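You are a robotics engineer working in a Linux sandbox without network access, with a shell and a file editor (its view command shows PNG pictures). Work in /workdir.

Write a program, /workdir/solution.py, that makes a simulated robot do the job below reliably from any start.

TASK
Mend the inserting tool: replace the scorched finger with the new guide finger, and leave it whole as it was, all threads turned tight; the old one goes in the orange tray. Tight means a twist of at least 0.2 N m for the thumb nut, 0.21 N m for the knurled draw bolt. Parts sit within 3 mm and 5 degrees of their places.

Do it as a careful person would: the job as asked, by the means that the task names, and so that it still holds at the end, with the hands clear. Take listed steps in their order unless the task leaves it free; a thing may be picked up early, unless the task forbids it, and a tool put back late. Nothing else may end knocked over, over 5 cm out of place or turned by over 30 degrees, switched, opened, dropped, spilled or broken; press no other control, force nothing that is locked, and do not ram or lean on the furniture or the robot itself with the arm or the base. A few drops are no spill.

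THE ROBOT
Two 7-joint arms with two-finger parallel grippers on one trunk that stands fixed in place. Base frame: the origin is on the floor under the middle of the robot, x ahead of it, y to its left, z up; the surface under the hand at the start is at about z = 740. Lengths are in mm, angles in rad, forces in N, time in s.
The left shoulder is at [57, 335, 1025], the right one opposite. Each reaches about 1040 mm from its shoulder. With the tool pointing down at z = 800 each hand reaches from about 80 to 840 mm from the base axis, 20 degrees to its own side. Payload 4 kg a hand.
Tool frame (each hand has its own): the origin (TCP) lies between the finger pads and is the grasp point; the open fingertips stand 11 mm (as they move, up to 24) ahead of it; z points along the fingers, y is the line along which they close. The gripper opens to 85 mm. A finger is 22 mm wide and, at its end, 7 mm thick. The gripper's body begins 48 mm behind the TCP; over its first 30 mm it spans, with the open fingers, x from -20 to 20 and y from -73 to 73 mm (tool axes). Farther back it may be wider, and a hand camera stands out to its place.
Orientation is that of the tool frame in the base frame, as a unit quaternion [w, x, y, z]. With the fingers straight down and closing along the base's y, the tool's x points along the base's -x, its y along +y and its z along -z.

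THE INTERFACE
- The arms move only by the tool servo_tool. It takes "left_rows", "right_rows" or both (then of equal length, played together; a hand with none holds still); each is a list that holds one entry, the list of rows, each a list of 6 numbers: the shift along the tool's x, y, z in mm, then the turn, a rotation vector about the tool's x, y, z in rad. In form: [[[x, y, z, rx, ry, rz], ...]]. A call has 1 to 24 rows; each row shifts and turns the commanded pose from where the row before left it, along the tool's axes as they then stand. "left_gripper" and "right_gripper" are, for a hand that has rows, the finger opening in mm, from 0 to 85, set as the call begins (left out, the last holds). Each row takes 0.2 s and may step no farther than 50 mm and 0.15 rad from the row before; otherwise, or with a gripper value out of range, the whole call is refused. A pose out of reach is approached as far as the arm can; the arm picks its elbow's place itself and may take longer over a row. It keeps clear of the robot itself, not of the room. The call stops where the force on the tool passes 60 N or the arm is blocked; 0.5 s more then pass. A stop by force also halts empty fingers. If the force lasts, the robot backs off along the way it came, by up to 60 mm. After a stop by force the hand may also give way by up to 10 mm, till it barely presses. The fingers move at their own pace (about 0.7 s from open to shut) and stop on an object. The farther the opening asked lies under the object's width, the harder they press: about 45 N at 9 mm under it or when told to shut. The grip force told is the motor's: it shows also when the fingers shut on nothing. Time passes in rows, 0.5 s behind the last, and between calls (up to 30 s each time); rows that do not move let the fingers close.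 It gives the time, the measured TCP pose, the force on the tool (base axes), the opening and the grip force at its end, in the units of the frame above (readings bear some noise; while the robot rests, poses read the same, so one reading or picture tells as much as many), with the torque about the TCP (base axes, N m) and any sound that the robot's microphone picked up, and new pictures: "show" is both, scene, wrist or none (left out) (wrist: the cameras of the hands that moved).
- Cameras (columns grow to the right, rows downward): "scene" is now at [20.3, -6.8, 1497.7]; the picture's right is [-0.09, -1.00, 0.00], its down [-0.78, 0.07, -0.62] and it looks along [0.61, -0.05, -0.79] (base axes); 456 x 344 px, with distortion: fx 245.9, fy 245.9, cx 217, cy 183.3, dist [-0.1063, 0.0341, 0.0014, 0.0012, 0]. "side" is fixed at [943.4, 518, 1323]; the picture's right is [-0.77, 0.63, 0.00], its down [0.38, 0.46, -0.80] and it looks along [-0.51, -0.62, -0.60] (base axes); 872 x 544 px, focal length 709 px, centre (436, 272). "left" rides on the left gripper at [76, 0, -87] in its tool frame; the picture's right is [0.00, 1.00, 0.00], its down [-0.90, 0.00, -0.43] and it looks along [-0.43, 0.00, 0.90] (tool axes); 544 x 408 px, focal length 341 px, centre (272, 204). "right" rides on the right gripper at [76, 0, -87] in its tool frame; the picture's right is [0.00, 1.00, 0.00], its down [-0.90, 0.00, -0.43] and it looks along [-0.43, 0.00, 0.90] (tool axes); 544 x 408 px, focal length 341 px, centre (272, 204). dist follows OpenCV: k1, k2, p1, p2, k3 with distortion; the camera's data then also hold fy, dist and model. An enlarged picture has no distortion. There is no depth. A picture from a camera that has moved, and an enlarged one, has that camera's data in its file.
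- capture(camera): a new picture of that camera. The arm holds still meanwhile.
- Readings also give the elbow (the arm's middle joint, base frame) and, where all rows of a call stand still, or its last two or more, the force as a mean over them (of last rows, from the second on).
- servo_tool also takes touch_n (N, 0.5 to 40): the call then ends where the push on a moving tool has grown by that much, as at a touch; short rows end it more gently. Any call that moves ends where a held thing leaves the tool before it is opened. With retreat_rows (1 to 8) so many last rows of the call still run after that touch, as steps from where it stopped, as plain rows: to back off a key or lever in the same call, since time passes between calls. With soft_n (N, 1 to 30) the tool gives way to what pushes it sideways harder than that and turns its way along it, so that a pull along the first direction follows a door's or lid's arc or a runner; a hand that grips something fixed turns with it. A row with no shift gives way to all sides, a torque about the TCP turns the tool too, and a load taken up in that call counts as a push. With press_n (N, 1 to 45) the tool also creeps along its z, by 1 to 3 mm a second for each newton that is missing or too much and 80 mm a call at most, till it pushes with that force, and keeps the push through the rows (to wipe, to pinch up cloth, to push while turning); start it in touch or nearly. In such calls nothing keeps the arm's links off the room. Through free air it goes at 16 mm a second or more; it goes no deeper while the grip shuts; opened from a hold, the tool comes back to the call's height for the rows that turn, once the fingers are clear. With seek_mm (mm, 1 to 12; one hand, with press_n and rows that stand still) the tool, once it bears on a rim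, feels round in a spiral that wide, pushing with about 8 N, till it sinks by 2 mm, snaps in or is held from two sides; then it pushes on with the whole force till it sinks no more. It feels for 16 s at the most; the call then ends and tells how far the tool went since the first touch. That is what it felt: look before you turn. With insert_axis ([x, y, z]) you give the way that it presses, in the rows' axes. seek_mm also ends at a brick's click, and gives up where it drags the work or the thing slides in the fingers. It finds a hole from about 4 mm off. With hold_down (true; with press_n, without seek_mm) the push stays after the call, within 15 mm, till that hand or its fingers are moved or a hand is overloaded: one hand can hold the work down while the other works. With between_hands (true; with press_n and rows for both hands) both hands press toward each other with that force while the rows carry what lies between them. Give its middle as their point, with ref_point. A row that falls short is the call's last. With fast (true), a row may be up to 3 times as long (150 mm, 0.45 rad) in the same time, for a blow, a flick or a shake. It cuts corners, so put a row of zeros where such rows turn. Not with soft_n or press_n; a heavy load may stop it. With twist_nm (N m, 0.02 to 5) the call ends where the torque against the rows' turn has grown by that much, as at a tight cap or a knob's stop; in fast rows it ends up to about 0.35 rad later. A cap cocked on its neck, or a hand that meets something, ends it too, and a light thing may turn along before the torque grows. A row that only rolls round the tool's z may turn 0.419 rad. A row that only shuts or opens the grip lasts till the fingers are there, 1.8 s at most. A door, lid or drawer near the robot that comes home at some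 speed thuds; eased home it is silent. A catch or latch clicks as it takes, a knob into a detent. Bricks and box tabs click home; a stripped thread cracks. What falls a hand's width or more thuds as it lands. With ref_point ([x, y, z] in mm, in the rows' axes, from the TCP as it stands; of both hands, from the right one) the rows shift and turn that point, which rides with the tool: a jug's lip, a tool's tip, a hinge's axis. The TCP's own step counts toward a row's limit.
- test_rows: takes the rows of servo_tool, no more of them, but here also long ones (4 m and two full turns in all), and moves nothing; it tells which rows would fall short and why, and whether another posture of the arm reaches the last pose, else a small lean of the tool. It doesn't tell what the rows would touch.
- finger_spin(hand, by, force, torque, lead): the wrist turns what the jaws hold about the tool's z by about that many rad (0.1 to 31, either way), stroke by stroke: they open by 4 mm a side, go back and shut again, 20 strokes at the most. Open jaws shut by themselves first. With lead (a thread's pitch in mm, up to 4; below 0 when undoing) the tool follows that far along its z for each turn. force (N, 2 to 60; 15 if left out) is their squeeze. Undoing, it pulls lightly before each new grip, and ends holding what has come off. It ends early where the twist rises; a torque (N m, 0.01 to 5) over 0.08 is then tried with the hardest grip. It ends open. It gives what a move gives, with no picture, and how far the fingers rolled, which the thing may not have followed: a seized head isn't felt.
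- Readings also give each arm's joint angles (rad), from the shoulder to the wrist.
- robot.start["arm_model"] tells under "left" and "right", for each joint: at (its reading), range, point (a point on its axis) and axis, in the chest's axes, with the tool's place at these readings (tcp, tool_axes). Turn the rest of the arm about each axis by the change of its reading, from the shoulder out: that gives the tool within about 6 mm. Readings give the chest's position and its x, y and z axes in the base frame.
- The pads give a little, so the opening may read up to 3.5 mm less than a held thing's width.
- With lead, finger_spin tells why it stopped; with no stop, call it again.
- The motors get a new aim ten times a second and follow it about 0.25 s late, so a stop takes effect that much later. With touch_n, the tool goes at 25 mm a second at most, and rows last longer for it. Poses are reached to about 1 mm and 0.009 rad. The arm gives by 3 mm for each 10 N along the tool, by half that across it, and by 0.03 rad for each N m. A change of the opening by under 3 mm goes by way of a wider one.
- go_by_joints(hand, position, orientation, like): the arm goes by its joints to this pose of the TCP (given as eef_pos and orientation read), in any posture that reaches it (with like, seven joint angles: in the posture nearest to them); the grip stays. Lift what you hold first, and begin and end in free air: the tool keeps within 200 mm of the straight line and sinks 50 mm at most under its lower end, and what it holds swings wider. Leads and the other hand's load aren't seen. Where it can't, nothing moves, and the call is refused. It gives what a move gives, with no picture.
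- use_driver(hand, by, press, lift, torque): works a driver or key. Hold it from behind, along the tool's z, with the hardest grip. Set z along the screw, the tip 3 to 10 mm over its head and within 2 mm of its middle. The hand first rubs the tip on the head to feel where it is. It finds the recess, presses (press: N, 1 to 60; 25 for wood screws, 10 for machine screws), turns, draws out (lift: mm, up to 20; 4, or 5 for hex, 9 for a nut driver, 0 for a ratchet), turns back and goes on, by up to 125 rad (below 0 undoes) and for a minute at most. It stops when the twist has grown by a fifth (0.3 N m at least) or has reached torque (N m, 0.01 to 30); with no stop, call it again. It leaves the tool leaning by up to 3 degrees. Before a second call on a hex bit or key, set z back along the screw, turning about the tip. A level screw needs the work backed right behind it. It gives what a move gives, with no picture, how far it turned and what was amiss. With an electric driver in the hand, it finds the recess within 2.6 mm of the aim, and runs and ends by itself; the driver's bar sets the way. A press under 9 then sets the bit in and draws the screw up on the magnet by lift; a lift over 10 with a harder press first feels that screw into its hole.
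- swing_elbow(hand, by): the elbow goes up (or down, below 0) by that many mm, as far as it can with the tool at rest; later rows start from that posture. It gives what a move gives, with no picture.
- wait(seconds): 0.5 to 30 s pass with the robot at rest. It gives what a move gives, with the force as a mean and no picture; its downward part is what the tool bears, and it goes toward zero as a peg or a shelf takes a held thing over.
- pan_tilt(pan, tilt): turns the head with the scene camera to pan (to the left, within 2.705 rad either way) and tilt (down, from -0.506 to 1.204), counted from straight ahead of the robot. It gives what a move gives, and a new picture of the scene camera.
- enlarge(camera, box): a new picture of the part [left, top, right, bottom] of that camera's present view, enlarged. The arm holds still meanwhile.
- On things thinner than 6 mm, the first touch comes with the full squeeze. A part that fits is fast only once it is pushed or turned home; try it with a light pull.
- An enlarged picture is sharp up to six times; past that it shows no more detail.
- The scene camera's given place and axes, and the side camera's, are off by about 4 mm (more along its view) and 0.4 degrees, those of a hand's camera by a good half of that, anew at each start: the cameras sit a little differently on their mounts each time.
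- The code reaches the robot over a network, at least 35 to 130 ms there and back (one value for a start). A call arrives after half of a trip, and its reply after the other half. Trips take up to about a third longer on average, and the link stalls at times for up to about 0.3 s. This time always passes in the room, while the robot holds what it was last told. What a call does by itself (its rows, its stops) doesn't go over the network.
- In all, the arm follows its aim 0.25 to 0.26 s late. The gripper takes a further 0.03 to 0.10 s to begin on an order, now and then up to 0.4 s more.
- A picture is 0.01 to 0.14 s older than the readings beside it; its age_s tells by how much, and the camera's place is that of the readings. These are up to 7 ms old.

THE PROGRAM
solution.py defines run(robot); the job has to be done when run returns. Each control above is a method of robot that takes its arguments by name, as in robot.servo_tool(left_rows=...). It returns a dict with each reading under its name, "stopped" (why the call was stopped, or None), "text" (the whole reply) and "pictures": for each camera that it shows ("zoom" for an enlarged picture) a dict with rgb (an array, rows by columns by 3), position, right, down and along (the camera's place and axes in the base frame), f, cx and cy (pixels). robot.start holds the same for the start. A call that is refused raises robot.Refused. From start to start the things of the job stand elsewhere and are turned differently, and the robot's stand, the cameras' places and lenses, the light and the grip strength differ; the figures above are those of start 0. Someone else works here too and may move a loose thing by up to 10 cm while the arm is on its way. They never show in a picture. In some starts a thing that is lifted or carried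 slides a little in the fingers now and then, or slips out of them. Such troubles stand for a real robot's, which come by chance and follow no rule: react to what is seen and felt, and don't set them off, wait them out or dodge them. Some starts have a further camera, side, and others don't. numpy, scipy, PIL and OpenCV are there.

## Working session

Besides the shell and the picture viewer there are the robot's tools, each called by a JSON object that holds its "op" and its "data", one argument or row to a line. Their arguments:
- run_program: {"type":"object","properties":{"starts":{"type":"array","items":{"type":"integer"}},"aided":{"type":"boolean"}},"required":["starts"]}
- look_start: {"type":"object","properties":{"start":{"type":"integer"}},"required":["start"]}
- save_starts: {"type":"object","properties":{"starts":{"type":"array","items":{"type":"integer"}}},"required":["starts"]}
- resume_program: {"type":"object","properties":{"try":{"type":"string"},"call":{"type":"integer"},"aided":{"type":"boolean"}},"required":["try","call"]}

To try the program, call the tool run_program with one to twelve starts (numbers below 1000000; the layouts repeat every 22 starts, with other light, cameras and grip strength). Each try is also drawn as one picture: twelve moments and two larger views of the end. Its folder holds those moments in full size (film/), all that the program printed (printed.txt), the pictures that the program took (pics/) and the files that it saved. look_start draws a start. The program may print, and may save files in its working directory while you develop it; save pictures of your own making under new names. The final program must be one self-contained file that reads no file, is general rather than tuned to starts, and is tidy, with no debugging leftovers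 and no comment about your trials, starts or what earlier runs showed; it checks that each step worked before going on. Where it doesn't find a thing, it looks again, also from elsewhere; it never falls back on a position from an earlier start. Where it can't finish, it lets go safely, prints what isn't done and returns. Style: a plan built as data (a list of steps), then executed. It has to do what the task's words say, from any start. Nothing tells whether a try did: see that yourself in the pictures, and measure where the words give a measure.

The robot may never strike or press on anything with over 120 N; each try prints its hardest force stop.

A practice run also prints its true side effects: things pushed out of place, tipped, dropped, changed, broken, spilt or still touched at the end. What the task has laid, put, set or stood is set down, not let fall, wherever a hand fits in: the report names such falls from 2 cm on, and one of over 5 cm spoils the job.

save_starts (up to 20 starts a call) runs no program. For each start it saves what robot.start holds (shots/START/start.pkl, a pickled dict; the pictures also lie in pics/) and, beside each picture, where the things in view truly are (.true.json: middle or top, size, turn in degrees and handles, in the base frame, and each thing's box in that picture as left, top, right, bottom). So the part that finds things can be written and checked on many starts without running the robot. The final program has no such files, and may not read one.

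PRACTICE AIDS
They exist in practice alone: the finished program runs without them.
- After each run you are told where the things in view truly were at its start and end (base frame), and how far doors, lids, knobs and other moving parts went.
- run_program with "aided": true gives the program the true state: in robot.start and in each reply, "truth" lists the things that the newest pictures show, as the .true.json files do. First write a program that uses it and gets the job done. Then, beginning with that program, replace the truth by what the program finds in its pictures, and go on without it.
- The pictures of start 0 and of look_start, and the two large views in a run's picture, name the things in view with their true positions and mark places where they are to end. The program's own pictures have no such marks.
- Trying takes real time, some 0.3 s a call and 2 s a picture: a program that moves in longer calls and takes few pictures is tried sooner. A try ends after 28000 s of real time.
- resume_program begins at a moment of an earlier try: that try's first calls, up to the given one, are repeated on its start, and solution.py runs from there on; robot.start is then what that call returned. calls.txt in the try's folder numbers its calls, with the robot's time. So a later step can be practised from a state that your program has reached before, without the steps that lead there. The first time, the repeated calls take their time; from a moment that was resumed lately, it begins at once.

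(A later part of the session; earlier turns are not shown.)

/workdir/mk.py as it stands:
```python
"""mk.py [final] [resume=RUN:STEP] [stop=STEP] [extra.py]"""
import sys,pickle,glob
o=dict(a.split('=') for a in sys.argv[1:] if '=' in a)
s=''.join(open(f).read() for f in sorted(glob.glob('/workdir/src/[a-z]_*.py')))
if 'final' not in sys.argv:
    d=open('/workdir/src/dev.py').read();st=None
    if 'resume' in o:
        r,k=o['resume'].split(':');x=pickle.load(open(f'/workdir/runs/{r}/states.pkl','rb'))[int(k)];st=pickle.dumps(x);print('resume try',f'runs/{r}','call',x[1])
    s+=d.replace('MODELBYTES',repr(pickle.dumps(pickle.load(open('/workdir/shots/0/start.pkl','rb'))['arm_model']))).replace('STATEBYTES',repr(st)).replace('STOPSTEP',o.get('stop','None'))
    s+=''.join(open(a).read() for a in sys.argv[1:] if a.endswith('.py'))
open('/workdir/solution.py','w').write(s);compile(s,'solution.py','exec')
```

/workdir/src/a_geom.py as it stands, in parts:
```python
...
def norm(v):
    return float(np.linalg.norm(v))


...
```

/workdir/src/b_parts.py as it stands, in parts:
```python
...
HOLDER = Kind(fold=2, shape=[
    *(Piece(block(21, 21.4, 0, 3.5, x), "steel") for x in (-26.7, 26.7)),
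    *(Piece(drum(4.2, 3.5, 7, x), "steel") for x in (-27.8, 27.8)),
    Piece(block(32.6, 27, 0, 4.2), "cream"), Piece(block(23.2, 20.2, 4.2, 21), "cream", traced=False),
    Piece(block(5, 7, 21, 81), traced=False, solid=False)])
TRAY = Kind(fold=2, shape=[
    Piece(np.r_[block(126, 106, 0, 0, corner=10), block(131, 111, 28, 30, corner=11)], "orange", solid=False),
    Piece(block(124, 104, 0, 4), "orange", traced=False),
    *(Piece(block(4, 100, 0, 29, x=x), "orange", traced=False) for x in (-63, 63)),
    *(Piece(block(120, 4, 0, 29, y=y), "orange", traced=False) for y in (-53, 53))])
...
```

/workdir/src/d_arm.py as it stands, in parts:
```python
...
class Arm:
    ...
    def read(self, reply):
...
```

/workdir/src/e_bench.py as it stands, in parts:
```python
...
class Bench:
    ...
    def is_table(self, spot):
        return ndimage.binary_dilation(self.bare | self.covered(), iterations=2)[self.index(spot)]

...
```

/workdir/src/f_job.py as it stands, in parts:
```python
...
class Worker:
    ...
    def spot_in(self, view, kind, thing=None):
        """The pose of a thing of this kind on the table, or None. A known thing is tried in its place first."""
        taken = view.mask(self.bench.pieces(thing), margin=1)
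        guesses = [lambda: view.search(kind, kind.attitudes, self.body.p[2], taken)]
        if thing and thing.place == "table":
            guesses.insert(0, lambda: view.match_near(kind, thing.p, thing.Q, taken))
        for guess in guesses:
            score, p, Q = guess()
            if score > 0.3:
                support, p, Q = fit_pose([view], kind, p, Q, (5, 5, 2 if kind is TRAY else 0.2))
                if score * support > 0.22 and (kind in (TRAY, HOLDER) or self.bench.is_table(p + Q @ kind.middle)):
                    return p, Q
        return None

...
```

```bash
cd /workdir; ls runs | tail -8; ls runs/028_start0 runs/028_start0/*/ | head -60; cut -c1-230 runs/028_start0/log.txt
```

```text
026_start20
026_start21
026_start4
026_start7
028_start0
028_start13
028_start21
028_start4
runs/028_start0:
calls.txt
film
film.png
log.txt
pics
printed.txt
solution.py
states.pkl

runs/028_start0/film/:
00_0s.png
01_13s.png
02_31s.png
03_43s.png
04_64s.png
05_77s.png
06_101s.png
07_116s.png
08_138s.png
09_159s.png
10_189s.png
11_203s.png

runs/028_start0/pics/:
000_left.json
000_left.png
000_right.json
000_right.png
000_scene.json
000_scene.png
000_side.json
000_side.png
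007_scene.json
007_scene.png
009_left.json
009_left.png
012_left.json
012_left.png
014_left.json
014_left.png
018_left.json
018_left.png
021_left.json
021_left.png
023_left.json
023_left.png
084_left.json
084_left.png
085_side.json
085_side.png
103_left.json
103_left.png
104_side.json
104_side.png
120_left.json
120_left.png
121_side.json
121_side.png
=== 0 find_tool [] call 0 t=0
  #1 [5.4] l rows=24 gripp=85.0: [ 296.7  498.5 1086.4] lean [ 0.2 -0.2] y4 F [ 0.  -0.1  0.8] T 0.0 op 85.2 0 j7 0.6 el [  47  314 1445]
  #2 [7.4] l rows=7 gripp=85.0: [ 250.2  559.2 1098.7] lean [0.1 0. ] y50 F [ 0.  -0.6  0.4] T 0.0 op 85.2 0 j7 0.0 el [  54  318 1446]
  #3 [12.8] r rows=24 gripp=85.0: [ 303.7 -478.4 1086.2] lean [0.1 0.2] y-4 F [ 0.2 -0.7  0.1] T 0.02 op 85.2 0 j7 0.5 el [  36 -322 1444]
  #4 [14.9] r rows=7 gripp=85.0: [ 249.9 -560.1 1100.2] lean [ 0. -0.] y-50 F [-0.2 -0.7 -0.2] T -0.03 op 85.2 0 j7 0.0 el [  42 -323 1447]
  #5 capture scene None
  #6 [18.8] l rows=14 gripp=85.0: [ 572.2  118.4 1010.4] lean [ 14.  -12.1] y-40 F [ 0.2 -0.1  0.8] T -0.02 op 85.2 0 j7 -0.0 el [ 274  391 1382]
  #7 capture left None
> fit [] score 0.84 support 0.83 [606.4 102.  742.8] moved [0.9 0.5 2.8]
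  #8 [21.3] l rows=4 gripp=85.0: [599.9 106.2 925.8] lean [-0.1  0.1] y-40 F [-1.5  0.7 -0.8] T 0.0 op 85.2 0 j7 -0.0 el [ 380  315 1304]
  #9 capture left None
  #10 [25.5] l rows=17 gripp=85.0: [604.4  94.7 926.4] lean [0.  0.2] y80 F [-0.6 -0.6 -1.1] T -0.01 op 85.2 0 j7 -1.9 el [ 346  252 1322]
  #11 capture left None
  #12 [31.1] l rows=24 gripp=85.0: [610.5 102.3 925.5] lean [0.1 0.1] y-100 F [0.  0.1 0.2] T 0.01 op 85.2 0 j7 0.9 el [ 400  335 1272]
  #13 [33.5] l rows=9 gripp=85.0: [612.9 104.2 925.2] lean [ 0.  -0.1] y-160 F [ 0.2 -0.2 -0.5] T -0.02 op 85.2 0 j7 1.9 el [ 417  349 1246]
  #14 capture left None
> calibrated left [604.8 101.3 739.4] 90.05 [-0.4 -0.3  3.4] [-0.1  0.3 -0.1] [0. 0. 0.]
=== 1 survey [] call 14 t=33.5
  #15 [36.9] l rows=12 gripp=85.0: [ 597.6  370.7 1033.3] lean [  3.2 -18.3] y-80 F [-0.3 -0.7 -0.1] T -0.03 op 85.2 0 j7 1.2 el [ 276  544 1314]
  #16 capture left None
> fit ['HOLDER'] score 0.48 support 0.23 [849.4 272.5 739.4] moved [ 0.8 -1.1  0. ]
  #17 [40.0] l rows=11 gripp=85.0: [ 586.4  -64.1 1026.5] lean [ -2.2 -21.2] y-123 F [-1.4 -0.6 -0.2] T 0.02 op 85.2 0 j7 1.3 el [ 401  291 1268]
  #18 capture left None
> fit ['TRAY'] score 0.86 support 0.96 [ 564.3 -109.2  736.6] moved [ 1.6  1.2 -2.8]
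> fit ['HOLDER'] score 0.93 support 0.78 [ 665.4 -108.1  739.4] moved [0.5 0.1 0. ]
=== 2 unscrew ['draw bolt'] call 18 t=40.0
  #19 [42.9] l rows=8 gripp=42.0: [605.  100.3 912. ] lean [-0.3  0.2] y-168 F [-0.2 -0.5  0.3] T 0.04 op 41.9 0 j7 2.0 el [ 417  347 1247]
  #20 [44.9] l rows=7 touch=5: [605.  101.1 878.5] lean [-0.1  0.2] y-168 F [-0.4  0.3  0.4] T 0.01 op 41.9 0 j7 2.0 el [ 425  352 1232]
  #21 [46.1] l rows=1 gripp=0.0: [605.1 100.1 878.5] lean [-0.1  0.2] y-168 F [ 0.7 -1.2  0.1] T 0.0 op 27.6 45 j7 2.0 el [ 425  352 1232]
  #22 [47.0] l rows=1: [605.1 100.1 878.5] lean [-0.1  0.1] y-168 F [ 2.4 -3.9 -0.4] T 0.02 op 27.6 45 j7 2.0 el [ 425  352 1232]
  #23 [51.3] l rows=12: [604.7 100.3 879.2] lean [ 0.3 -0.4] y96 F [ 1.6 -3.5  2.2] T -0.04 op 27.6 45 j7 -1.5 el [ 296   52 1237]
  #24 [52.4] l rows=1 gripp=42.0: [604.3 100.9 878.3] lean [-0.   0.2] y96 F [ 0.6 -0.7 -0.1] T 0.01 op 42.0 0 j7 -1.5 el [ 297   56 1238]
  #25 [56.9] l rows=12: [604.8 101.5 878.5] lean [ 0.1 -0.1] y-168 F [-0.2  0.  -0.2] T -0.02 op 42.0 0 j7 2.0 el [ 419  348 1247]
  #26 [57.7] l rows=1: [604.4 100.9 878.2] lean [ 0.1 -0.1] y-168 F [-1.3 -0.5 -1.5] T -0.01 op 42.0 0 j7 2.0 el [ 417  347 1248]
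  #27 [58.7] l rows=1 gripp=0.0: [604.8 100.4 878.6] lean [ 0.3 -0.2] y-168 F [ 0.5 -0.9  0.3] T -0.04 op 27.9 44 j7 2.0 el [ 417  347 1248]
  #28 [59.5] l rows=1: [604.8 100.4 878.6] lean [ 0.3 -0.2] y-168 F [ 1.2 -1.3  0.2] T 0.01 op 27.9 45 j7 2.0 el [ 417  347 1248]
  #29 [64.0] l rows=12: [604.8 100.7 879.2] lean [ 0.  -0.5] y95 F [ 0.5 -3.1  0.1] T 0.01 op 27.9 45 j7 -1.5 el [ 298   73 1256]
  #30 [65.0] l rows=1 gripp=42.0: [604.9 101.2 878.9] lean [ 0.1 -0.1] y95 F [ 0.  -0.2  0.2] T 0.02 op 42.7 0 j7 -1.5 el [ 299   72 1255]
  #31 [69.4] l rows=12: [604.4 101.7 878.9] lean [ 0.1 -0.2] y-168 F [-0.9 -0.5 -0.1] T 0.02 op 42.7 0 j7 2.0 el [ 417  346 1246]
  #32 [70.3] l rows=1: [604.4 101.8 878.6] lean [ 0.  -0.1] y-168 F [-0.7 -0.9 -0.3] T -0.02 op 42.7 0 j7 2.0 el [ 417  349 1249]
  #33 [71.5] l rows=1 gripp=0.0: [604.7 100.2 879. ] lean [ 0.1 -0.3] y-168 F [ 1.4 -1.7 -0.1] T -0.05 op 27.9 45 j7 2.0 el [ 417  349 1249]
  #34 [72.3] l rows=1: [604.7 100.2 879. ] lean [ 0.1 -0.3] y-168 F [ 0.3 -3.7  0.2] T 0.0 op 27.9 44 j7 2.0 el [ 417  349 1249]
  #35 [76.8] l rows=12: [604.9 100.5 879.7] lean [ 0.1 -0.4] y96 F [-1.9 -2.6  0.9] T 0.04 op 27.9 45 j7 -1.6 el [ 299   72 1255]
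  #36 [78.1] l rows=2 touch=4: [604.9 100.5 879.7] lean [-0.1 -0.4] y96 F [-1.5 -2.7 -1.8] T 0.01 op 27.9 44 j7 -1.6 el [ 299   72 1255] stopped in row 2 (left hand): the force on the tool changed by as much as was asked; the comm
  #37 [78.9] l rows=1: [604.9 100.5 879.7] lean [ 0.  -0.2] y95 F [ 1.4 -3.9  1.1] T -0.01 op 27.9 45 j7 -1.5 el [ 299   72 1255]
  #38 [80.3] l rows=1 gripp=42.0: [605.  100.5 879.8] lean [ 0.  -0.2] y95 F [-0.1 -0.3  0.3] T 0.02 op 42.5 0 j7 -1.5 el [ 299   72 1255]
  #39 [84.9] l rows=12: [604.3 102.3 878.7] lean [-0.   0.2] y-168 F [ 0.5  0.2 -0.5] T 0.02 op 42.5 0 j7 2.0 el [ 418  352 1242]
  #40 [85.7] l rows=1: [603.9 102.2 877.5] lean [-0.1  0.2] y-168 F [-0.4 -0.4  0.2] T -0.03 op 42.5 0 j7 2.0 el [ 419  350 1242]
  #41 [86.7] l rows=2: [604.4 101.2 877.3] lean [-0.3  0.2] y-168 F [-0.2  0.3 -0.4] T 0.0 op 42.5 0 j7 2.0 el [ 422  348 1241]
  #42 [88.0] l rows=1 gripp=0.0: [604.8 100.2 878.7] lean [-0.   0.1] y-168 F [ 0.1 -1.1  1.3] T -0.04 op 27.5 45 j7 2.0 el [ 420  346 1242]
  #43 [88.8] l rows=1: [604.8 100.2 878.7] lean [-0.   0.1] y-168 F [ 0.  -2.   1.3] T 0.0 op 27.5 45 j7 2.0 el [ 420  346 1242]
  #44 [93.1] l rows=12: [604.9 100.3 879.4] lean [ 0.2 -0.1] y95 F [-2.3 -2.1  0.3] T -0.01 op 27.5 45 j7 -1.5 el [ 295   57 1239]
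  #45 [94.5] l rows=2 touch=4: [604.9 100.4 879.5] lean [ 0.1 -0.2] y96 F [-1.8 -2.5 -0.9] T -0.01 op 27.5 45 j7 -1.5 el [ 298   59 1241] stopped in row 2 (left hand): the force on the tool changed by as much as was asked; the com
  #46 [95.3] l rows=1: [604.9 100.3 879.5] lean [0.1 0.1] y96 F [ 0.6 -2.7 -0.4] T 0.0 op 27.5 45 j7 -1.5 el [ 295   56 1241]
  #47 [96.3] l rows=1 gripp=42.0: [604.1 101.3 878.6] lean [0.1 0.7] y95 F [ 0.2 -0.9  0.4] T 0.04 op 42.2 0 j7 -1.5 el [ 295   55 1240]
  #48 [100.7] l rows=12: [604.9 101.5 879.3] lean [0.1 0.5] y-168 F [ 0.3 -0.1 -0.2] T 0.01 op 42.2 0 j7 2.0 el [ 430  354 1227]
  #49 [101.5] l rows=1: [604.6 101.5 878.9] lean [-0.   0.1] y-168 F [-0.3 -0.1 -0.6] T 0.02 op 42.2 0 j7 2.0 el [ 427  359 1230]
  #50 [102.7] l rows=1 gripp=0.0: [604.6 100.3 879.3] lean [ 0.  -0.1] y-168 F [ 1.1 -1.7  0.1] T 0.03 op 27.8 45 j7 2.0 el [ 427  359 1230]
  #51 [103.6] l rows=1: [604.6 100.3 879.3] lean [0. 0.] y-168 F [ 1.5 -2.9  0.4] T 0.01 op 27.8 45 j7 2.0 el [ 427  358 1231]
  #52 [108.0] l rows=12: [604.9 100.5 880.1] lean [ 0.  -0.2] y96 F [ 1.1 -2.3  1.6] T -0.04 op 27.8 45 j7 -1.6 el [ 302   75 1260]
  #53 [109.2] l rows=2 touch=4: [604.9 100.5 880.1] lean [0. 0.] y96 F [ 0.4 -1.8  0. ] T 0.05 op 27.8 45 j7 -1.6 el [ 302   75 1260] stopped in row 2 (left hand): the force on the tool changed by as much as was asked; the command
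  #54 [110.0] l rows=1: [604.9 100.5 880.1] lean [ 0.  -0.2] y95 F [ 1.4 -2.8  0.5] T 0.03 op 27.8 46 j7 -1.6 el [ 302   76 1257]
  #55 [111.2] l rows=1 gripp=42.0: [604.1 102.  879.1] lean [0.1 0.4] y95 F [ 0.  -0.7 -0.1] T 0.01 op 42.5 0 j7 -1.6 el [ 295   74 1257]
  #56 [115.6] l rows=12: [605.2 101.8 879.3] lean [0.1 0. ] y-168 F [-0.3 -0.6  0.4] T -0.01 op 42.5 0 j7 2.0 el [ 427  360 1227]
  #57 [116.4] l rows=1: [604.5 101.4 878.5] lean [-0.1  0.1] y-168 F [ 0.3 -0.4  0.6] T -0.03 op 42.5 0 j7 2.0 el [ 427  360 1227]
  #58 [117.7] l rows=1 gripp=0.0: [605.7 100.4 878.5] lean [ 0.  -0.1] y-168 F [ 1.9 -1.3 -0. ] T 0.01 op 28.0 45 j7 2.0 el [ 427  360 1227]
  #59 [118.5] l rows=1: [605.7 100.4 878.5] lean [ 0.  -0.1] y-168 F [ 2.8 -1.  -0.1] T 0.01 op 28.0 44 j7 2.0 el [ 427  360 1227]
  #60 [123.1] l rows=12: [604.8  99.9 879.3] lean [ 0.  -0.2] y96 F [ 1.4 -4.2  0.5] T 0.03 op 28.0 45 j7 -1.6 el [ 299   72 1260]
  #61 [124.2] l rows=2 touch=4: [605.2 101.3 881.6] lean [-0.1 -0.2] y96 F [-0.3 -1.1 -1.2] T -0.01 op 28.0 45 j7 -1.6 el [ 300   76 1259]
  #62 [125.2] l rows=2: [604.7 100.4 878.6] lean [-0.1 -0.1] y95 F [ 0.5 -2.9 -0.6] T 0.03 op 28.0 45 j7 -1.6 el [ 300   76 1257]
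  #63 [126.2] l rows=1 gripp=42.0: [605.  101.6 878.8] lean [-0.1 -0.1] y95 F [-0.  -0.6 -0. ] T -0.03 op 42.1 0 j7 -1.6 el [ 300   76 1257]
  #64 [127.4] l rows=3: [604.1 102.  913.1] lean [-0.1 -0.1] y95 F [-0.1 -0.1 -0.1] T 0.0 op 42.1 0 j7 -1.6 el [ 297   84 1272]
=== 3 set_aside ['draw bolt'] call 64 t=127.4
> choose draw bolt cost 4.8 left gripyaw 345 tilt 55 off [ 14.2  -3.8 100.3] to [583.4 265.3 742.6] yaw -24 tilt 83 posture [120.1   1.3  -1. ] [181.9   0.9   2. ] 0.7s
  #65 [130.0] l rows=6 gripp=85.0: [583.6 306.9 903.5] lean [-0.1  0.2] y80 F [-0.4 -0.5  0.8] T 0.03 op 85.3 0 j7 -0.9 el [ 319  172 1320]
  #66 capture left None
  #67 capture side None
> take draw bolt tool TRUE-belief [ 0.3 -0.3 -0.3] at [605.0, 101.0, 822.0] yaw 51.0 (belief 90) tilt 0
  #68 [132.7] l rows=9 gripp=42.0: [610.1 114.5 907.5] lean [-12.1 -45.2] y75 F [-0.3 -0.2 -0.3] T 0.03 op 41.9 0 j7 -0.8 el [ 417  269 1240]
  #69 [133.7] l rows=2: [607.5 115.8 908.7] lean [-11.9 -45.2] y75 F [-0.9  0.3 -0.6] T 0.0 op 41.9 0 j7 -0.8 el [ 413  268 1244]
  #70 [134.8] l rows=2: [608.5 115.7 908.5] lean [-12.  -45.1] y75 F [ 0.1 -0.3 -0.1] T 0.03 op 41.9 0 j7 -0.8 el [ 413  270 1244]
  #71 [136.8] l rows=7 touch=5: [607.3 115.6 873.6] lean [-12.  -45.5] y75 F [ 0.2  0.  -0.1] T 0.0 op 41.9 0 j7 -0.8 el [ 427  270 1226]
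  #72 [137.8] l rows=2: [608.  115.5 874. ] lean [-12.1 -45.4] y75 F [ 0.4  0.  -0.5] T 0.0 op 41.9 0 j7 -0.8 el [ 425  272 1223]
  #73 [139.0] l rows=1 gripp=0.0: [608.5 115.5 874.1] lean [-12.  -45.4] y75 F [ 1.2 -0.1  0.4] T -0.02 op 28.0 45 j7 -0.8 el [ 425  272 1223]
  #74 [143.2] l rows=18 touch=8: [608.1 116.  962.6] lean [-12.1 -45.4] y75 F [0.4 0.  0.2] T 0.01 op 28.0 46 j7 -0.9 el [ 398  278 1269]
> taken draw bolt TRUE-belief [-0.3 -0.6  0.1] at [604.0, 101.0, 911.0] yaw 52.0 (belief 90) tilt 0
  #75 [149.2] l rows=24: [584.7 363.5 885.9] lean [ -0.1 -26.7] y-90 F [-0.7  0.9 -0.1] T 0.0 op 28.0 45 j7 2.2 el [ 347  392 1325]
  #76 [150.8] l rows=5: [581.7 362.6 789.3] lean [ -0.2 -26.7] y-90 F [-0.2  0.6 -0.5] T 0.02 op 28.0 45 j7 2.4 el [ 385  399 1281]
> lower TRUE-belief [ 0.4 -0.1 -1.1] at [582.0, 313.0, 767.0] yaw -164.0 (belief -25) tilt 83
  #77 [152.2] l rows=4 touch=3: [583.  362.8 775.5] lean [ -0.2 -26.7] y-90 F [ 0.6 -0.8 -1.7] T 0.0 op 28.0 45 j7 2.4 el [ 389  403 1276]
  #78 [153.8] l rows=7 touch=3: [583.4 363.1 771.7] lean [ -0.2 -26.7] y-90 F [0.3 0.2 1.1] T -0.01 op 28.0 45 j7 2.4 el [ 392  404 1273] stopped in row 5 (left hand): the force on the tool changed by as much as was asked; the com
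> height 2.2
  #79 [154.8] l rows=1 gripp=42.0: [583.4 363.1 771.6] lean [ -0.2 -26.7] y-90 F [0.2 0.  0.1] T 0.01 op 42.1 0 j7 2.4 el [ 392  404 1273]
  #80 [156.0] l rows=3: [582.7 364.1 806.2] lean [ -0.1 -26.7] y-90 F [ 0.3 -0.4 -0.4] T -0.01 op 42.1 0 j7 2.3 el [ 377  400 1292]
> released draw bolt TRUE-belief [-1.3  0.4  0.5] at [582.0, 314.0, 749.0] yaw -167.0 (belief -24) tilt 82
=== 4 set_aside ['guide cap'] call 80 t=156.0
> choose guide cap cost 2.0 left gripyaw 240 tilt 0 off [ 0.   0.  23.9] to [463.4  13.4 739.4] yaw 90 tilt 0 posture [128.9   1.1  -0.1] [220.1   0.8  -0.5] 0.2s
  #81 [159.1] l rows=11 gripp=85.0: [465.9  15.1 905.5] lean [ 0.2 -0.1] y-160 F [0.1 0.3 0.6] T 0.04 op 85.3 0 j7 2.2 el [ 238  166 1371]
  #82 capture left None
  #83 capture side None
> take guide cap tool TRUE-belief [ 0.3 -1.3  0.3] at [605.0, 100.0, 839.0] yaw -90.0 (belief 90) tilt 0
  #84 [163.6] l rows=18 gripp=72.0: [605.9 103.3 888. ] lean [ 0.1 -0.1] y-30 F [-0.6  0.2  0.5] T -0.02 op 72.5 0 j7 0.5 el [ 306  119 1292]
  #85 [164.6] l rows=2: [604.7 101.3 887.1] lean [ 0.1 -0.1] y-30 F [-0.3  0.   0.4] T 0.0 op 72.5 0 j7 0.5 el [ 306  115 1295]
  #86 [166.8] l rows=8 touch=5: [604.1 101.1 851.8] lean [ 0.1 -0.1] y-30 F [ 1.3 -0.2 -0.5] T 0.01 op 72.5 0 j7 0.5 el [ 312  112 1279]
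  #87 [167.9] l rows=2: [604.1 100.9 852.3] lean [ 0.1 -0.1] y-30 F [ 0.4  0.  -0.1] T 0.0 op 72.5 0 j7 0.5 el [ 311  114 1280]
  #88 [168.9] l rows=2: [604.1 100.9 852.2] lean [ 0.1 -0.1] y-30 F [-0.3 -1.  -0.6] T 0.0 op 72.5 0 j7 0.5 el [ 311  114 1280]
  #89 [170.6] l rows=1 gripp=0.0: [604.8 100.6 852.5] lean [ 0.2 -0.3] y-30 F [ 0.2 -0.1  1.6] T -0.03 op 56.0 45 j7 0.5 el [ 311  114 1280]
  #90 [172.7] l rows=7 touch=8: [605.5 101.4 887.1] lean [ 0.3 -0.3] y-30 F [ 0.9  0.9 -0.7] T 0.02 op 56.0 44 j7 0.5 el [ 306  122 1293]
> taken guide cap TRUE-belief [-0.2 -0.5  0.7] at [605.0, 101.0, 874.0] yaw -90.0 (belief 90) tilt 1
  #91 [175.8] l rows=12: [462.8  12.1 782.4] lean [-0.1 -0.2] y-30 F [-0.2 -0.2 -0.2] T 0.0 op 56.0 45 j7 0.4 el [ 224   50 1292]
> lower TRUE-belief [ 0.6 -0.3  0.4] at [463.0, 12.0, 769.0] yaw -90.0 (belief 90) tilt 0
  #92 [177.2] l rows=4 touch=3: [463.4  13.3 769.6] lean [-0.  -0.1] y-30 F [-0.3  0.  -0.8] T 0.01 op 56.0 45 j7 0.4 el [ 227   48 1286]
  #93 [179.1] l rows=7 touch=3: [464.2  12.7 763.6] lean [ 0.1 -0.1] y-30 F [0.1 0.4 0.5] T -0.02 op 56.0 45 j7 0.4 el [ 232   46 1283] stopped in row 6 (left hand): the force on the tool changed by as much as was asked; the comma
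> height -0.4
  #94 [180.1] l rows=1 gripp=72.0: [464.2  12.7 763.6] lean [-0.1 -0.2] y-30 F [-0.1  0.1  0.2] T -0.01 op 72.3 0 j7 0.4 el [ 232   46 1283]
  #95 [181.3] l rows=3: [464.   12.2 799.5] lean [-0.1 -0.2] y-30 F [-0.6  0.1 -0.5] T 0.03 op 72.3 0 j7 0.4 el [ 222   58 1304]
> released guide cap TRUE-belief [ 0.1  0.1 -0.2] at [464.0, 13.0, 750.0] yaw -90.0 (belief 90) tilt 0
=== 5 set_aside ['stripper'] call 95 t=181.3
> choose stripper cost 2.8 left gripyaw 240 tilt 0 off [ 0.  0. 84.] to [503.4 233.4 739.4] yaw 90 tilt 0 posture [126.7   1.2  -0.1] [268.6   0.8  -0.1] 0.1s
  #96 [183.6] l rows=7 gripp=85.0: [497.8 237.8 901.2] lean [ 0.3 -0. ] y-60 F [ 0.  -0.5 -0.6] T -0.01 op 85.1 0 j7 1.2 el [ 239  206 1387]
  #97 capture left None
  #98 capture side None
> take stripper tool TRUE-belief [ 0.3 -0.3  1.1] at [605.0, 101.0, 814.0] yaw -89.0 (belief 90) tilt 0
  #99 [185.4] l rows=5 gripp=26.0: [604.4 102.8 895.6] lean [-0.2  0.1] y-30 F [-0.3 -0.3 -0.5] T -0.01 op 26.4 0 j7 0.5 el [ 306  125 1298]
  #100 [186.4] l rows=2: [605.1 101.2 896.8] lean [-0.1  0. ] y-30 F [0.9 0.  0.1] T -0.02 op 26.4 0 j7 0.5 el [ 307  122 1295]
  #101 [188.7] l rows=8 touch=5: [605.4 100.  862.5] lean [-0.1  0. ] y-30 F [ 0.9 -0.4 -0.8] T -0.03 op 26.4 0 j7 0.5 el [ 311  112 1280]
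  #102 [189.7] l rows=2: [604.2 101.3 862.2] lean [-0.1 -0.1] y-30 F [ 0.2 -0.3 -0.4] T -0.01 op 26.4 0 j7 0.5 el [ 313  115 1284]
  #103 [191.0] l rows=1 gripp=0.0: [604.1 101.3 862.1] lean [0.4 0. ] y-30 F [-0.1 -0.   0. ] T 0.0 op 15.7 45 j7 0.5 el [ 309  113 1286]
  #104 [194.4] l rows=14 touch=8: [604.6 101.4 930.6] lean [ 0.5 -0. ] y-30 F [-0.1  0.5 -1.2] T 0.0 op 15.7 45 j7 0.5 el [ 294  127 1308]
> taken stripper TRUE-belief [-0.5 -0.1  0.6] at [605.0, 101.0, 882.0] yaw -89.0 (belief 90) tilt 0
  #105 [197.5] l rows=12: [501.4 234.4 844.1] lean [0.1 0.1] y-30 F [-0.2  0.  -0.6] T 0.04 op 15.7 44 j7 0.8 el [ 268  174 1356]
> lower TRUE-belief [ 0.  -0.2  1.1] at [502.0, 234.0, 796.0] yaw -89.0 (belief 90) tilt 0
  #106 [198.9] l rows=4 touch=3: [503.2 233.5 829.9] lean [0.1 0.1] y-30 F [ 0.  -0.5 -0.8] T 0.02 op 15.7 44 j7 0.8 el [ 275  168 1348]
  #107 [200.6] l rows=7 touch=3: [503.4 233.6 824.1] lean [0.3 0.1] y-30 F [ 0.   0.1 -0.2] T 0.02 op 15.7 45 j7 0.8 el [ 279  168 1344] stopped in row 6 (left hand): the force on the tool changed by as much as was asked; the comm
> height -0.0
  #108 [201.6] l rows=1 gripp=26.0: [503.4 233.6 824.1] lean [0.1 0.1] y-30 F [-0.   0.1 -0.3] T 0.03 op 26.1 0 j7 0.8 el [ 279  168 1344]
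  #109 [202.9] l rows=3: [502.5 233.2 859.8] lean [0.3 0.1] y-30 F [ 0.  -0.1  0.9] T 0.0 op 26.1 0 j7 0.8 el [ 256  175 1358]
> released stripper TRUE-belief [-0.2 -0.4  1.1] at [504.0, 233.0, 776.0] yaw -89.0 (belief 90) tilt 0
!! done 202.9 109 {'draw bolt': 28}
```

View /workdir/runs/028_start4/film.png

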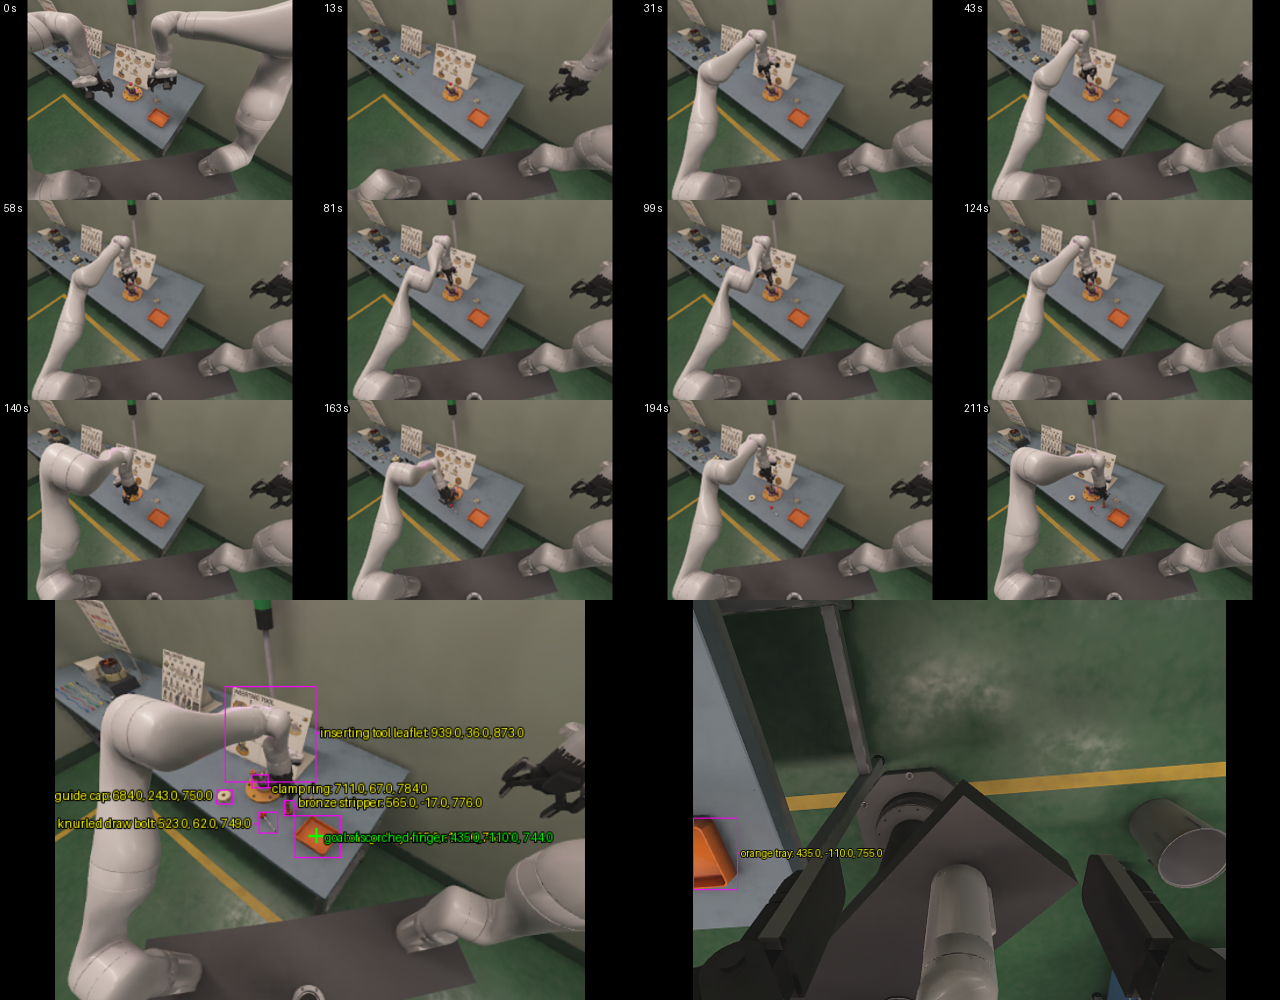

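```bash
cd /workdir; for s in 4 13 21; do echo "--- $s"; grep -E '^(>|!!|===)' runs/028_start$s/log.txt | cut -c1-200; done; python3 mk.py
```

```text
--- 4
=== 0 find_tool [] call 0 t=0
> fit [] score 0.84 support 0.86 [712.4  66.5 739. ] moved [-0.  -0.1 -1. ]
> calibrated left [710.4  67.5 740.1] 45.22 [ 0.3  0.6 -0.8] [-0.3  0.1 -0.3] [0. 0. 0.]
=== 1 survey [] call 14 t=33.7
> fit ['HOLDER'] score 0.32 support 0.26 [1080.4   34.9  740.1] moved [-1.1 -1.4 -0. ]
> fit ['TRAY'] score 0.89 support 0.95 [ 434.8 -109.2  738.5] moved [ 0.4  0.7 -1.6]
> fit ['HOLDER'] score 0.93 support 0.89 [ 604.5 -122.9  740.1] moved [-0.  -0.2  0. ]
=== 2 unscrew ['draw bolt'] call 18 t=39.8
=== 3 set_aside ['draw bolt'] call 65 t=138.0
> choose draw bolt cost 4.8 left gripyaw 225 tilt 55 off [ 10.4  10.4 100.3] to [483.1  39.1 743.3] yaw 127 tilt 83 posture [85.5  1.1  1.9] [79.1  1.4 -0.8] 0.2s
> take draw bolt tool TRUE-belief [ 0.6  0.4 -1. ] at [711.0, 68.0, 822.0] yaw 6.0 (belief 45) tilt 0
> taken draw bolt TRUE-belief [ 0.2 -0.  -0.7] at [710.0, 68.0, 911.0] yaw 8.0 (belief 45) tilt 0
> lower TRUE-belief [-1.  -0.1 -0.1] at [523.0, 62.0, 769.0] yaw 121.0 (belief 127) tilt 83
> height 0.6
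> released draw bolt TRUE-belief [-1.2  0.4 -0.2] at [523.0, 62.0, 749.0] yaw 121.0 (belief 127) tilt 82
=== 4 set_aside ['guide cap'] call 81 t=168.4
> choose guide cap cost 2.1 left gripyaw 300 tilt 5 off [-0.6  1.  23.9] to [684.8 243.1 740.1] yaw 45 tilt 0 posture [48.5  1.3 -0.3] [130.4   0.9  -0.2] 0.1s
> take guide cap tool TRUE-belief [ 0.6 -0.6 -0.4] at [711.0, 67.0, 839.0] yaw -135.0 (belief 45) tilt 0
> taken guide cap TRUE-belief [0.4 0.3 0.1] at [710.0, 67.0, 874.0] yaw -135.0 (belief 45) tilt 1
> lower TRUE-belief [0.6 0.4 0.4] at [684.0, 242.0, 772.0] yaw -135.0 (belief 45) tilt 1
> height -0.4
> released guide cap TRUE-belief [ 0.1  0.8 -0.9] at [684.0, 243.0, 750.0] yaw -135.0 (belief 45) tilt 0
=== 5 set_aside ['stripper'] call 95 t=189.2
> choose stripper cost 2.9 left gripyaw 270 tilt 5 off [ 0.   1.6 83.9] to [564.8 -16.9 740.1] yaw 45 tilt 0 posture [44.9  1.3  0.3] [141.    1.   -0.1] 0.1s
> take stripper tool TRUE-belief [-0.4 -0.6  0.4] at [710.0, 67.0, 814.0] yaw -135.0 (belief 45) tilt 0
> taken stripper TRUE-belief [-0.3  0.  -0.4] at [709.0, 67.0, 882.0] yaw -135.0 (belief 45) tilt 0
> lower TRUE-belief [-0.6 -0.1 -0. ] at [563.0, -17.0, 795.0] yaw -135.0 (belief 45) tilt 0
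> height -0.0
> released stripper TRUE-belief [0.3 0.6 0.4] at [565.0, -17.0, 776.0] yaw -135.0 (belief 45) tilt 0
!! done 210.7 109 {'draw bolt': 28}
--- 13
=== 0 find_tool [] call 0 t=0
> fit [] score 0.85 support 0.82 [504.4 603.1 741.6] moved [-0.7 -0.5  1.6]
> calibrated left [505.7 599.8 739.5] 89.95 [3.1 0.2 2.6] [0.1 0.1 0.2] [0. 0. 0.]
=== 1 survey [] call 13 t=27.9
> fit ['HOLDER'] score 0.74 support 0.63 [ 467.5 1165.3  739.4] moved [ 1.3 -2.  -0. ]
> fit ['TRAY'] score 0.70 support 0.99 [463.7 386.8 736.1] moved [ 1.1 -1.8 -3.4]
=== 2 unscrew ['draw bolt'] call 17 t=33.0
=== 3 set_aside ['draw bolt'] call 67 t=121.7
> choose draw bolt cost 4.8 left gripyaw 30 tilt 55 off [ 12.8   7.4 100.3] to [561.3 781.2 742.6] yaw -108 tilt 83 posture [143.4   1.3  -0.9] [92.7  1.   1.7] 0.3s
> take draw bolt tool TRUE-belief [-0.8  0.2 -0.4] at [505.0, 600.0, 822.0] yaw 53.0 (belief 90) tilt 0
> taken draw bolt TRUE-belief [-0.1 -0.3 -0.6] at [506.0, 600.0, 909.0] yaw 53.0 (belief 90) tilt 0
> lower TRUE-belief [-0.1  0.4 -0.3] at [519.0, 805.0, 767.0] yaw -117.0 (belief -108) tilt 83
> height 0.8
> released draw bolt TRUE-belief [0.6 1.9 0.5] at [520.0, 807.0, 749.0] yaw -117.0 (belief -108) tilt 82
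=== 4 set_aside ['guide cap'] call 82 t=147.8
> choose guide cap cost 1.9 left gripyaw 300 tilt 0 off [ 0.   0.  23.9] to [379.6 725.3 739.5] yaw 90 tilt 0 posture [196.4   1.   -0.3] [224.7   0.8  -0. ] 0.1s
> take guide cap tool TRUE-belief [-0.8  0.2  0.3] at [505.0, 600.0, 839.0] yaw -90.0 (belief 90) tilt 0
> taken guide cap TRUE-belief [-0.8 -0.2  0.9] at [505.0, 599.0, 874.0] yaw -90.0 (belief 90) tilt 0
> lower TRUE-belief [-0.6 -0.7  0.6] at [380.0, 725.0, 771.0] yaw -90.0 (belief 90) tilt 0
> height -0.4
> released guide cap TRUE-belief [ 0.   0.1 -0.2] at [380.0, 726.0, 750.0] yaw -90.0 (belief 90) tilt 0
=== 5 set_aside ['stripper'] call 96 t=170.2
> choose stripper cost 2.8 left gripyaw 285 tilt 0 off [ 0.  0. 84.] to [599.6 725.3 739.5] yaw 90 tilt 0 posture [193.9   1.   -0. ] [57.7  1.3  0.2] 0.1s
> take stripper tool TRUE-belief [-0.7  0.2  1. ] at [505.0, 600.0, 814.0] yaw -90.0 (belief 90) tilt 0
> taken stripper TRUE-belief [-0.7  0.1  0.9] at [504.0, 600.0, 884.0] yaw -90.0 (belief 90) tilt 0
> lower TRUE-belief [-1.2 -0.5  0.2] at [599.0, 725.0, 795.0] yaw -90.0 (belief 90) tilt 0
> height 0.1
> released stripper TRUE-belief [-0.9 -0.6  1. ] at [599.0, 725.0, 776.0] yaw -90.0 (belief 90) tilt 0
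!! done 190.8 110 {'draw bolt': 28}
--- 21
=== 0 find_tool [] call 0 t=0
> fit [] score 0.81 support 0.82 [ 648.  -405.   738.8] moved [ 0.2 -0.5 -1.2]
> calibrated right [ 649.2 -406.3  738.1] 0.16 [ 1.1 -2.   0.4] [-0.1  0.  -0. ] [0. 0. 0.]
=== 1 survey [] call 13 t=30.4
> fit ['HOLDER'] score 0.76 support 0.69 [1214.4 -365.   738.1] moved [-2.1  0.2 -0. ]
> fit ['TRAY'] score 0.85 support 0.98 [ 458.9 -357.3  735.7] moved [-0.3  1.6 -2.4]
=== 2 unscrew ['draw bolt'] call 17 t=36.2
=== 3 set_aside ['draw bolt'] call 67 t=126.3
> choose draw bolt cost 5.2 right gripyaw 240 tilt 55 off [ -7.4 -12.8 100.3] to [ 792.6 -303.4  741.3] yaw 34 tilt 83 posture [184.1   1.    1. ] [79.5  1.2  1.9] 0.2s
> take draw bolt tool TRUE-belief [0.8 1.3 1. ] at [650.0, -405.0, 822.0] yaw -41.0 (belief 0) tilt 0
> taken draw bolt TRUE-belief [0.9 1.2 0.5] at [650.0, -405.0, 909.0] yaw -41.0 (belief 0) tilt 0
> lower TRUE-belief [-0.2  1.4 -0.9] at [769.0, -261.0, 766.0] yaw 28.0 (belief 34) tilt 83
> height 3.0
> released draw bolt TRUE-belief [-0.7  1.1  1.8] at [768.0, -261.0, 749.0] yaw 28.0 (belief 34) tilt 82
=== 4 set_aside ['guide cap'] call 81 t=155.0
> choose guide cap cost 1.9 right gripyaw 0 tilt 0 off [ 0.   0.  23.9] to [ 648.5 -241.7  738.1] yaw 0 tilt 0 posture [126.    1.1   0.1] [138.2   1.    0.4] 0.1s
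> take guide cap tool TRUE-belief [0.8 1.3 1.6] at [650.0, -405.0, 839.0] yaw -180.0 (belief 0) tilt 0
> taken guide cap TRUE-belief [1.7 0.1 1.9] at [651.0, -406.0, 872.0] yaw -180.0 (belief 0) tilt 1
> lower TRUE-belief [ 1.4 -0.4  1.7] at [650.0, -242.0, 770.0] yaw -180.0 (belief 0) tilt 0
> height -0.2
> released guide cap TRUE-belief [ 1.4 -0.3  1.1] at [651.0, -242.0, 750.0] yaw -180.0 (belief 0) tilt 0
=== 5 set_aside ['stripper'] call 97 t=178.0
> choose stripper cost 2.8 right gripyaw 0 tilt 0 off [ 0.  0. 84.] to [ 528.5 -501.7  738.1] yaw 0 tilt 0 posture [123.8   1.2   0.1] [224.9   0.9   0. ] 0.1s
> take stripper tool TRUE-belief [0.8 1.3 2.4] at [650.0, -405.0, 814.0] yaw 179.0 (belief 0) tilt 0
> taken stripper TRUE-belief [ 1.3 -0.4  1.6] at [650.0, -405.0, 882.0] yaw 180.0 (belief 0) tilt 0
> lower TRUE-belief [ 0.7 -0.3  2.5] at [528.0, -502.0, 796.0] yaw 180.0 (belief 0) tilt 0
> height 0.1
> released stripper TRUE-belief [ 1.  -0.   2.4] at [530.0, -501.0, 776.0] yaw 180.0 (belief 0) tilt 0
!! done 199.3 110 {'draw bolt': 28}
```

```bash
cd /workdir; ls runs/028_start13/pics | head -30; cat mont.py; cat vlib.py
```

```text
000_left.json
000_left.png
000_right.json
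000_right.png
000_scene.json
000_scene.png
000_side.json
000_side.png
005_scene.json
005_scene.png
007_left.json
007_left.png
009_left.json
009_left.png
012_left.json
012_left.png
016_left.json
016_left.png
018_left.json
018_left.png
021_left.json
021_left.png
086_left.json
086_left.png
087_side.json
087_side.png
104_left.json
104_left.png
105_side.json
105_side.png
import sys,cv2,numpy as np
def mont(files,out,cols,scale=1.0,labels=None):
    ims=[cv2.imread(f) if isinstance(f,str) else f for f in files]
    ims=[cv2.resize(i,None,fx=scale,fy=scale,interpolation=cv2.INTER_AREA if scale<1 else cv2.INTER_CUBIC) for i in ims]
    h=max(i.shape[0] for i in ims);w=max(i.shape[1] for i in ims)
    rows=(len(ims)+cols-1)//cols
    M=np.zeros((rows*h,cols*w,3),np.uint8)
    for k,i in enumerate(ims):
        r,c=divmod(k,cols);M[r*h:r*h+i.shape[0],c*w:c*w+i.shape[1]]=i
        lab=labels[k] if labels else (files[k][-28:] if isinstance(files[k],str) else str(k))
        cv2.putText(M,lab,(c*w+3,r*h+14),0,0.45,(0,255,255),1)
    cv2.imwrite(out,M)
if __name__=='__main__':
    mont(sys.argv[4:],sys.argv[1],int(sys.argv[2]),float(sys.argv[3]))
import json,glob,sys,os,time
for _f in('a_geom','b_parts','c_see'):exec(open(f'/workdir/src/{_f}.py').read())
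from mont import mont
np.set_printoptions(precision=2,suppress=True,linewidth=200)
def load(f):
    d=json.load(open(f[:-4]+'.json'));d['rgb']=cv2.imread(f)[:,:,::-1].copy()
    for k in('position','right','down','along'):d[k]=np.array(d[k])
    return d
def hide_hand(v,opening=85):
    o,A=v.given;cam=np.array([[0,1,0],[-.902,0,-.431],[-.431,0,.902]]).T;R=A@cam.T;p=o-R@[76,0,-87]
    P=[Piece(block(*2*(b[3:5]+b[6]),-b[5]-b[6],b[5]+b[6])+b[:3]).moved(p,R) for b in hand_boxes(opening)[:8]]
    v.hidden=v.mask(P,3);return v
def draw(v,items,scale=2,crop=None):
    im=cv2.resize((v.rgb[:,:,::-1]*255*np.where(v.hidden,0.6,1)[...,None]+v.hidden[...,None]*np.array([60,0,0])).clip(0,255).astype(np.uint8),None,fx=scale,fy=scale,interpolation=cv2.INTER_CUBIC)
    allp=[]
    for shape,p,Q in items:
        pts,n=v.outline(shape,p,Q);px=(v.pixel(pts@Q.T+p)+0.5)*scale-0.5;allp.append(px)
        for q in px: cv2.circle(im,(int(round(q[0])),int(round(q[1]))),1 if scale>2 else 0,(0,255,0),-1)
    if crop and len(np.concatenate(allp)):
        c=np.concatenate(allp);c=((c.min(0)+c.max(0))/2).astype(int)
        im=cv2.getRectSubPix(im,(crop,crop),(float(c[0]),float(c[1])))
    return im
def truth(s,name):
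    o=[]
    for f in glob.glob(f'/workdir/shots/{s%22}/pics/*.true.json'):
        o+=[t for t in json.load(open(f))['things'] if name in t['name'] and 'centre' in t]
    return o
```

```bash
cd /workdir; python3 mont.py v/m.png 2 1.2 runs/028_start13/pics/018_left.png runs/028_start13/pics/021_left.png $(ls runs/028_start21/pics/01[6-9]_right.png runs/028_start21/pics/02*_right.png | tail -2)
```

```text
(no output)
```

View /workdir/v/m.png

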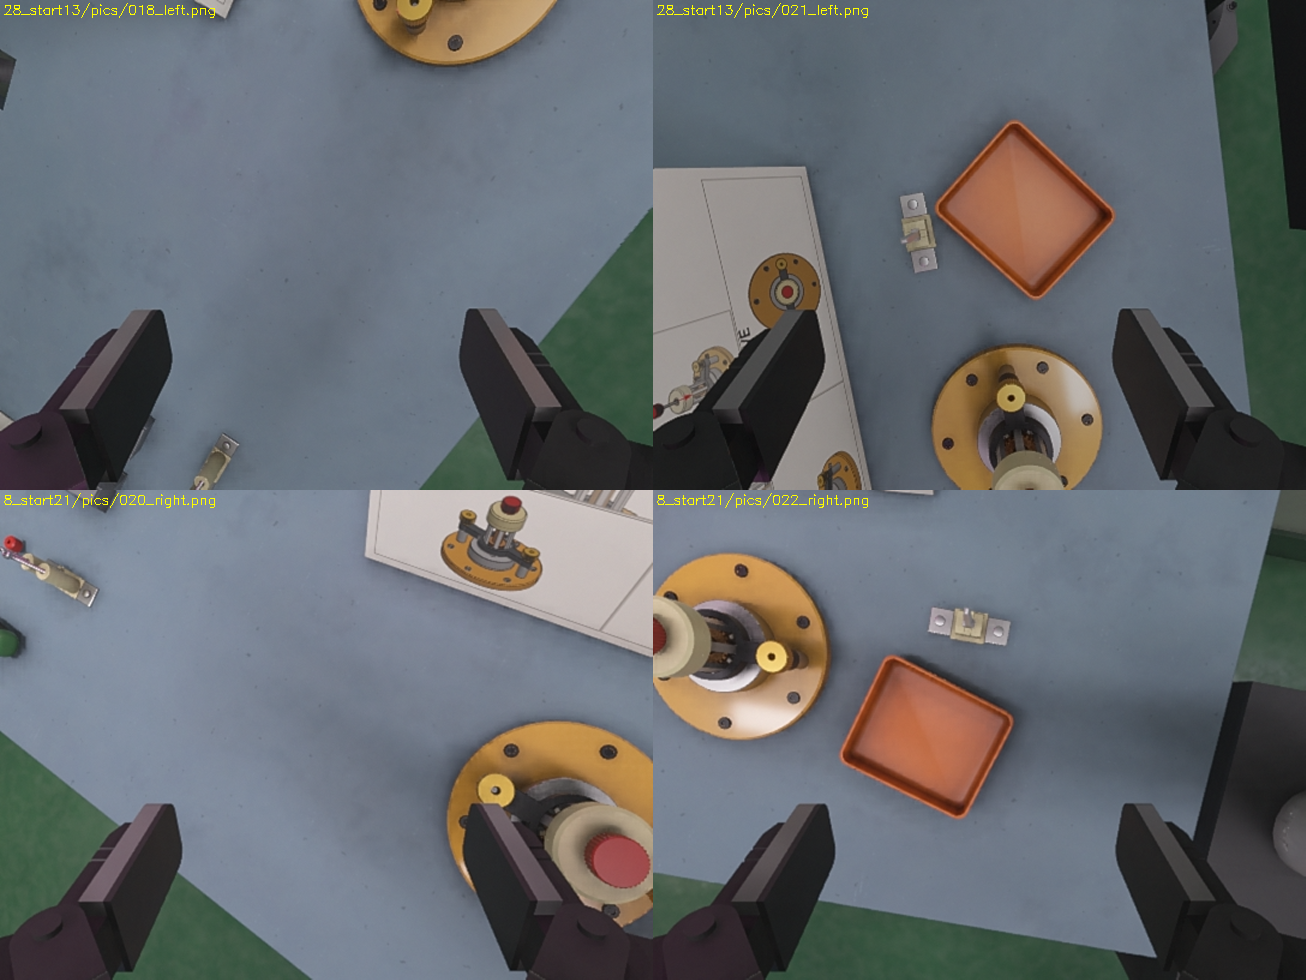

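```bash
cd /workdir; python3 - <<'E'
import re
p='src/f_job.py';s=open(p).read()
s=s.replace('''                if score * support > 0.22 and (kind in (TRAY, HOLDER) or self.bench.is_table(p + Q @ kind.middle)):
                    return p, Q''','''                plausible = norm(p - self.body.p) < 450 if kind in (TRAY, HOLDER) else self.bench.is_table(p + Q @ kind.middle)
                if score * support > 0.22 and plausible:
                    return p, Q''')
open(p,'w').write(s)
E
python3 mk.py
```

```text
(no output)
```

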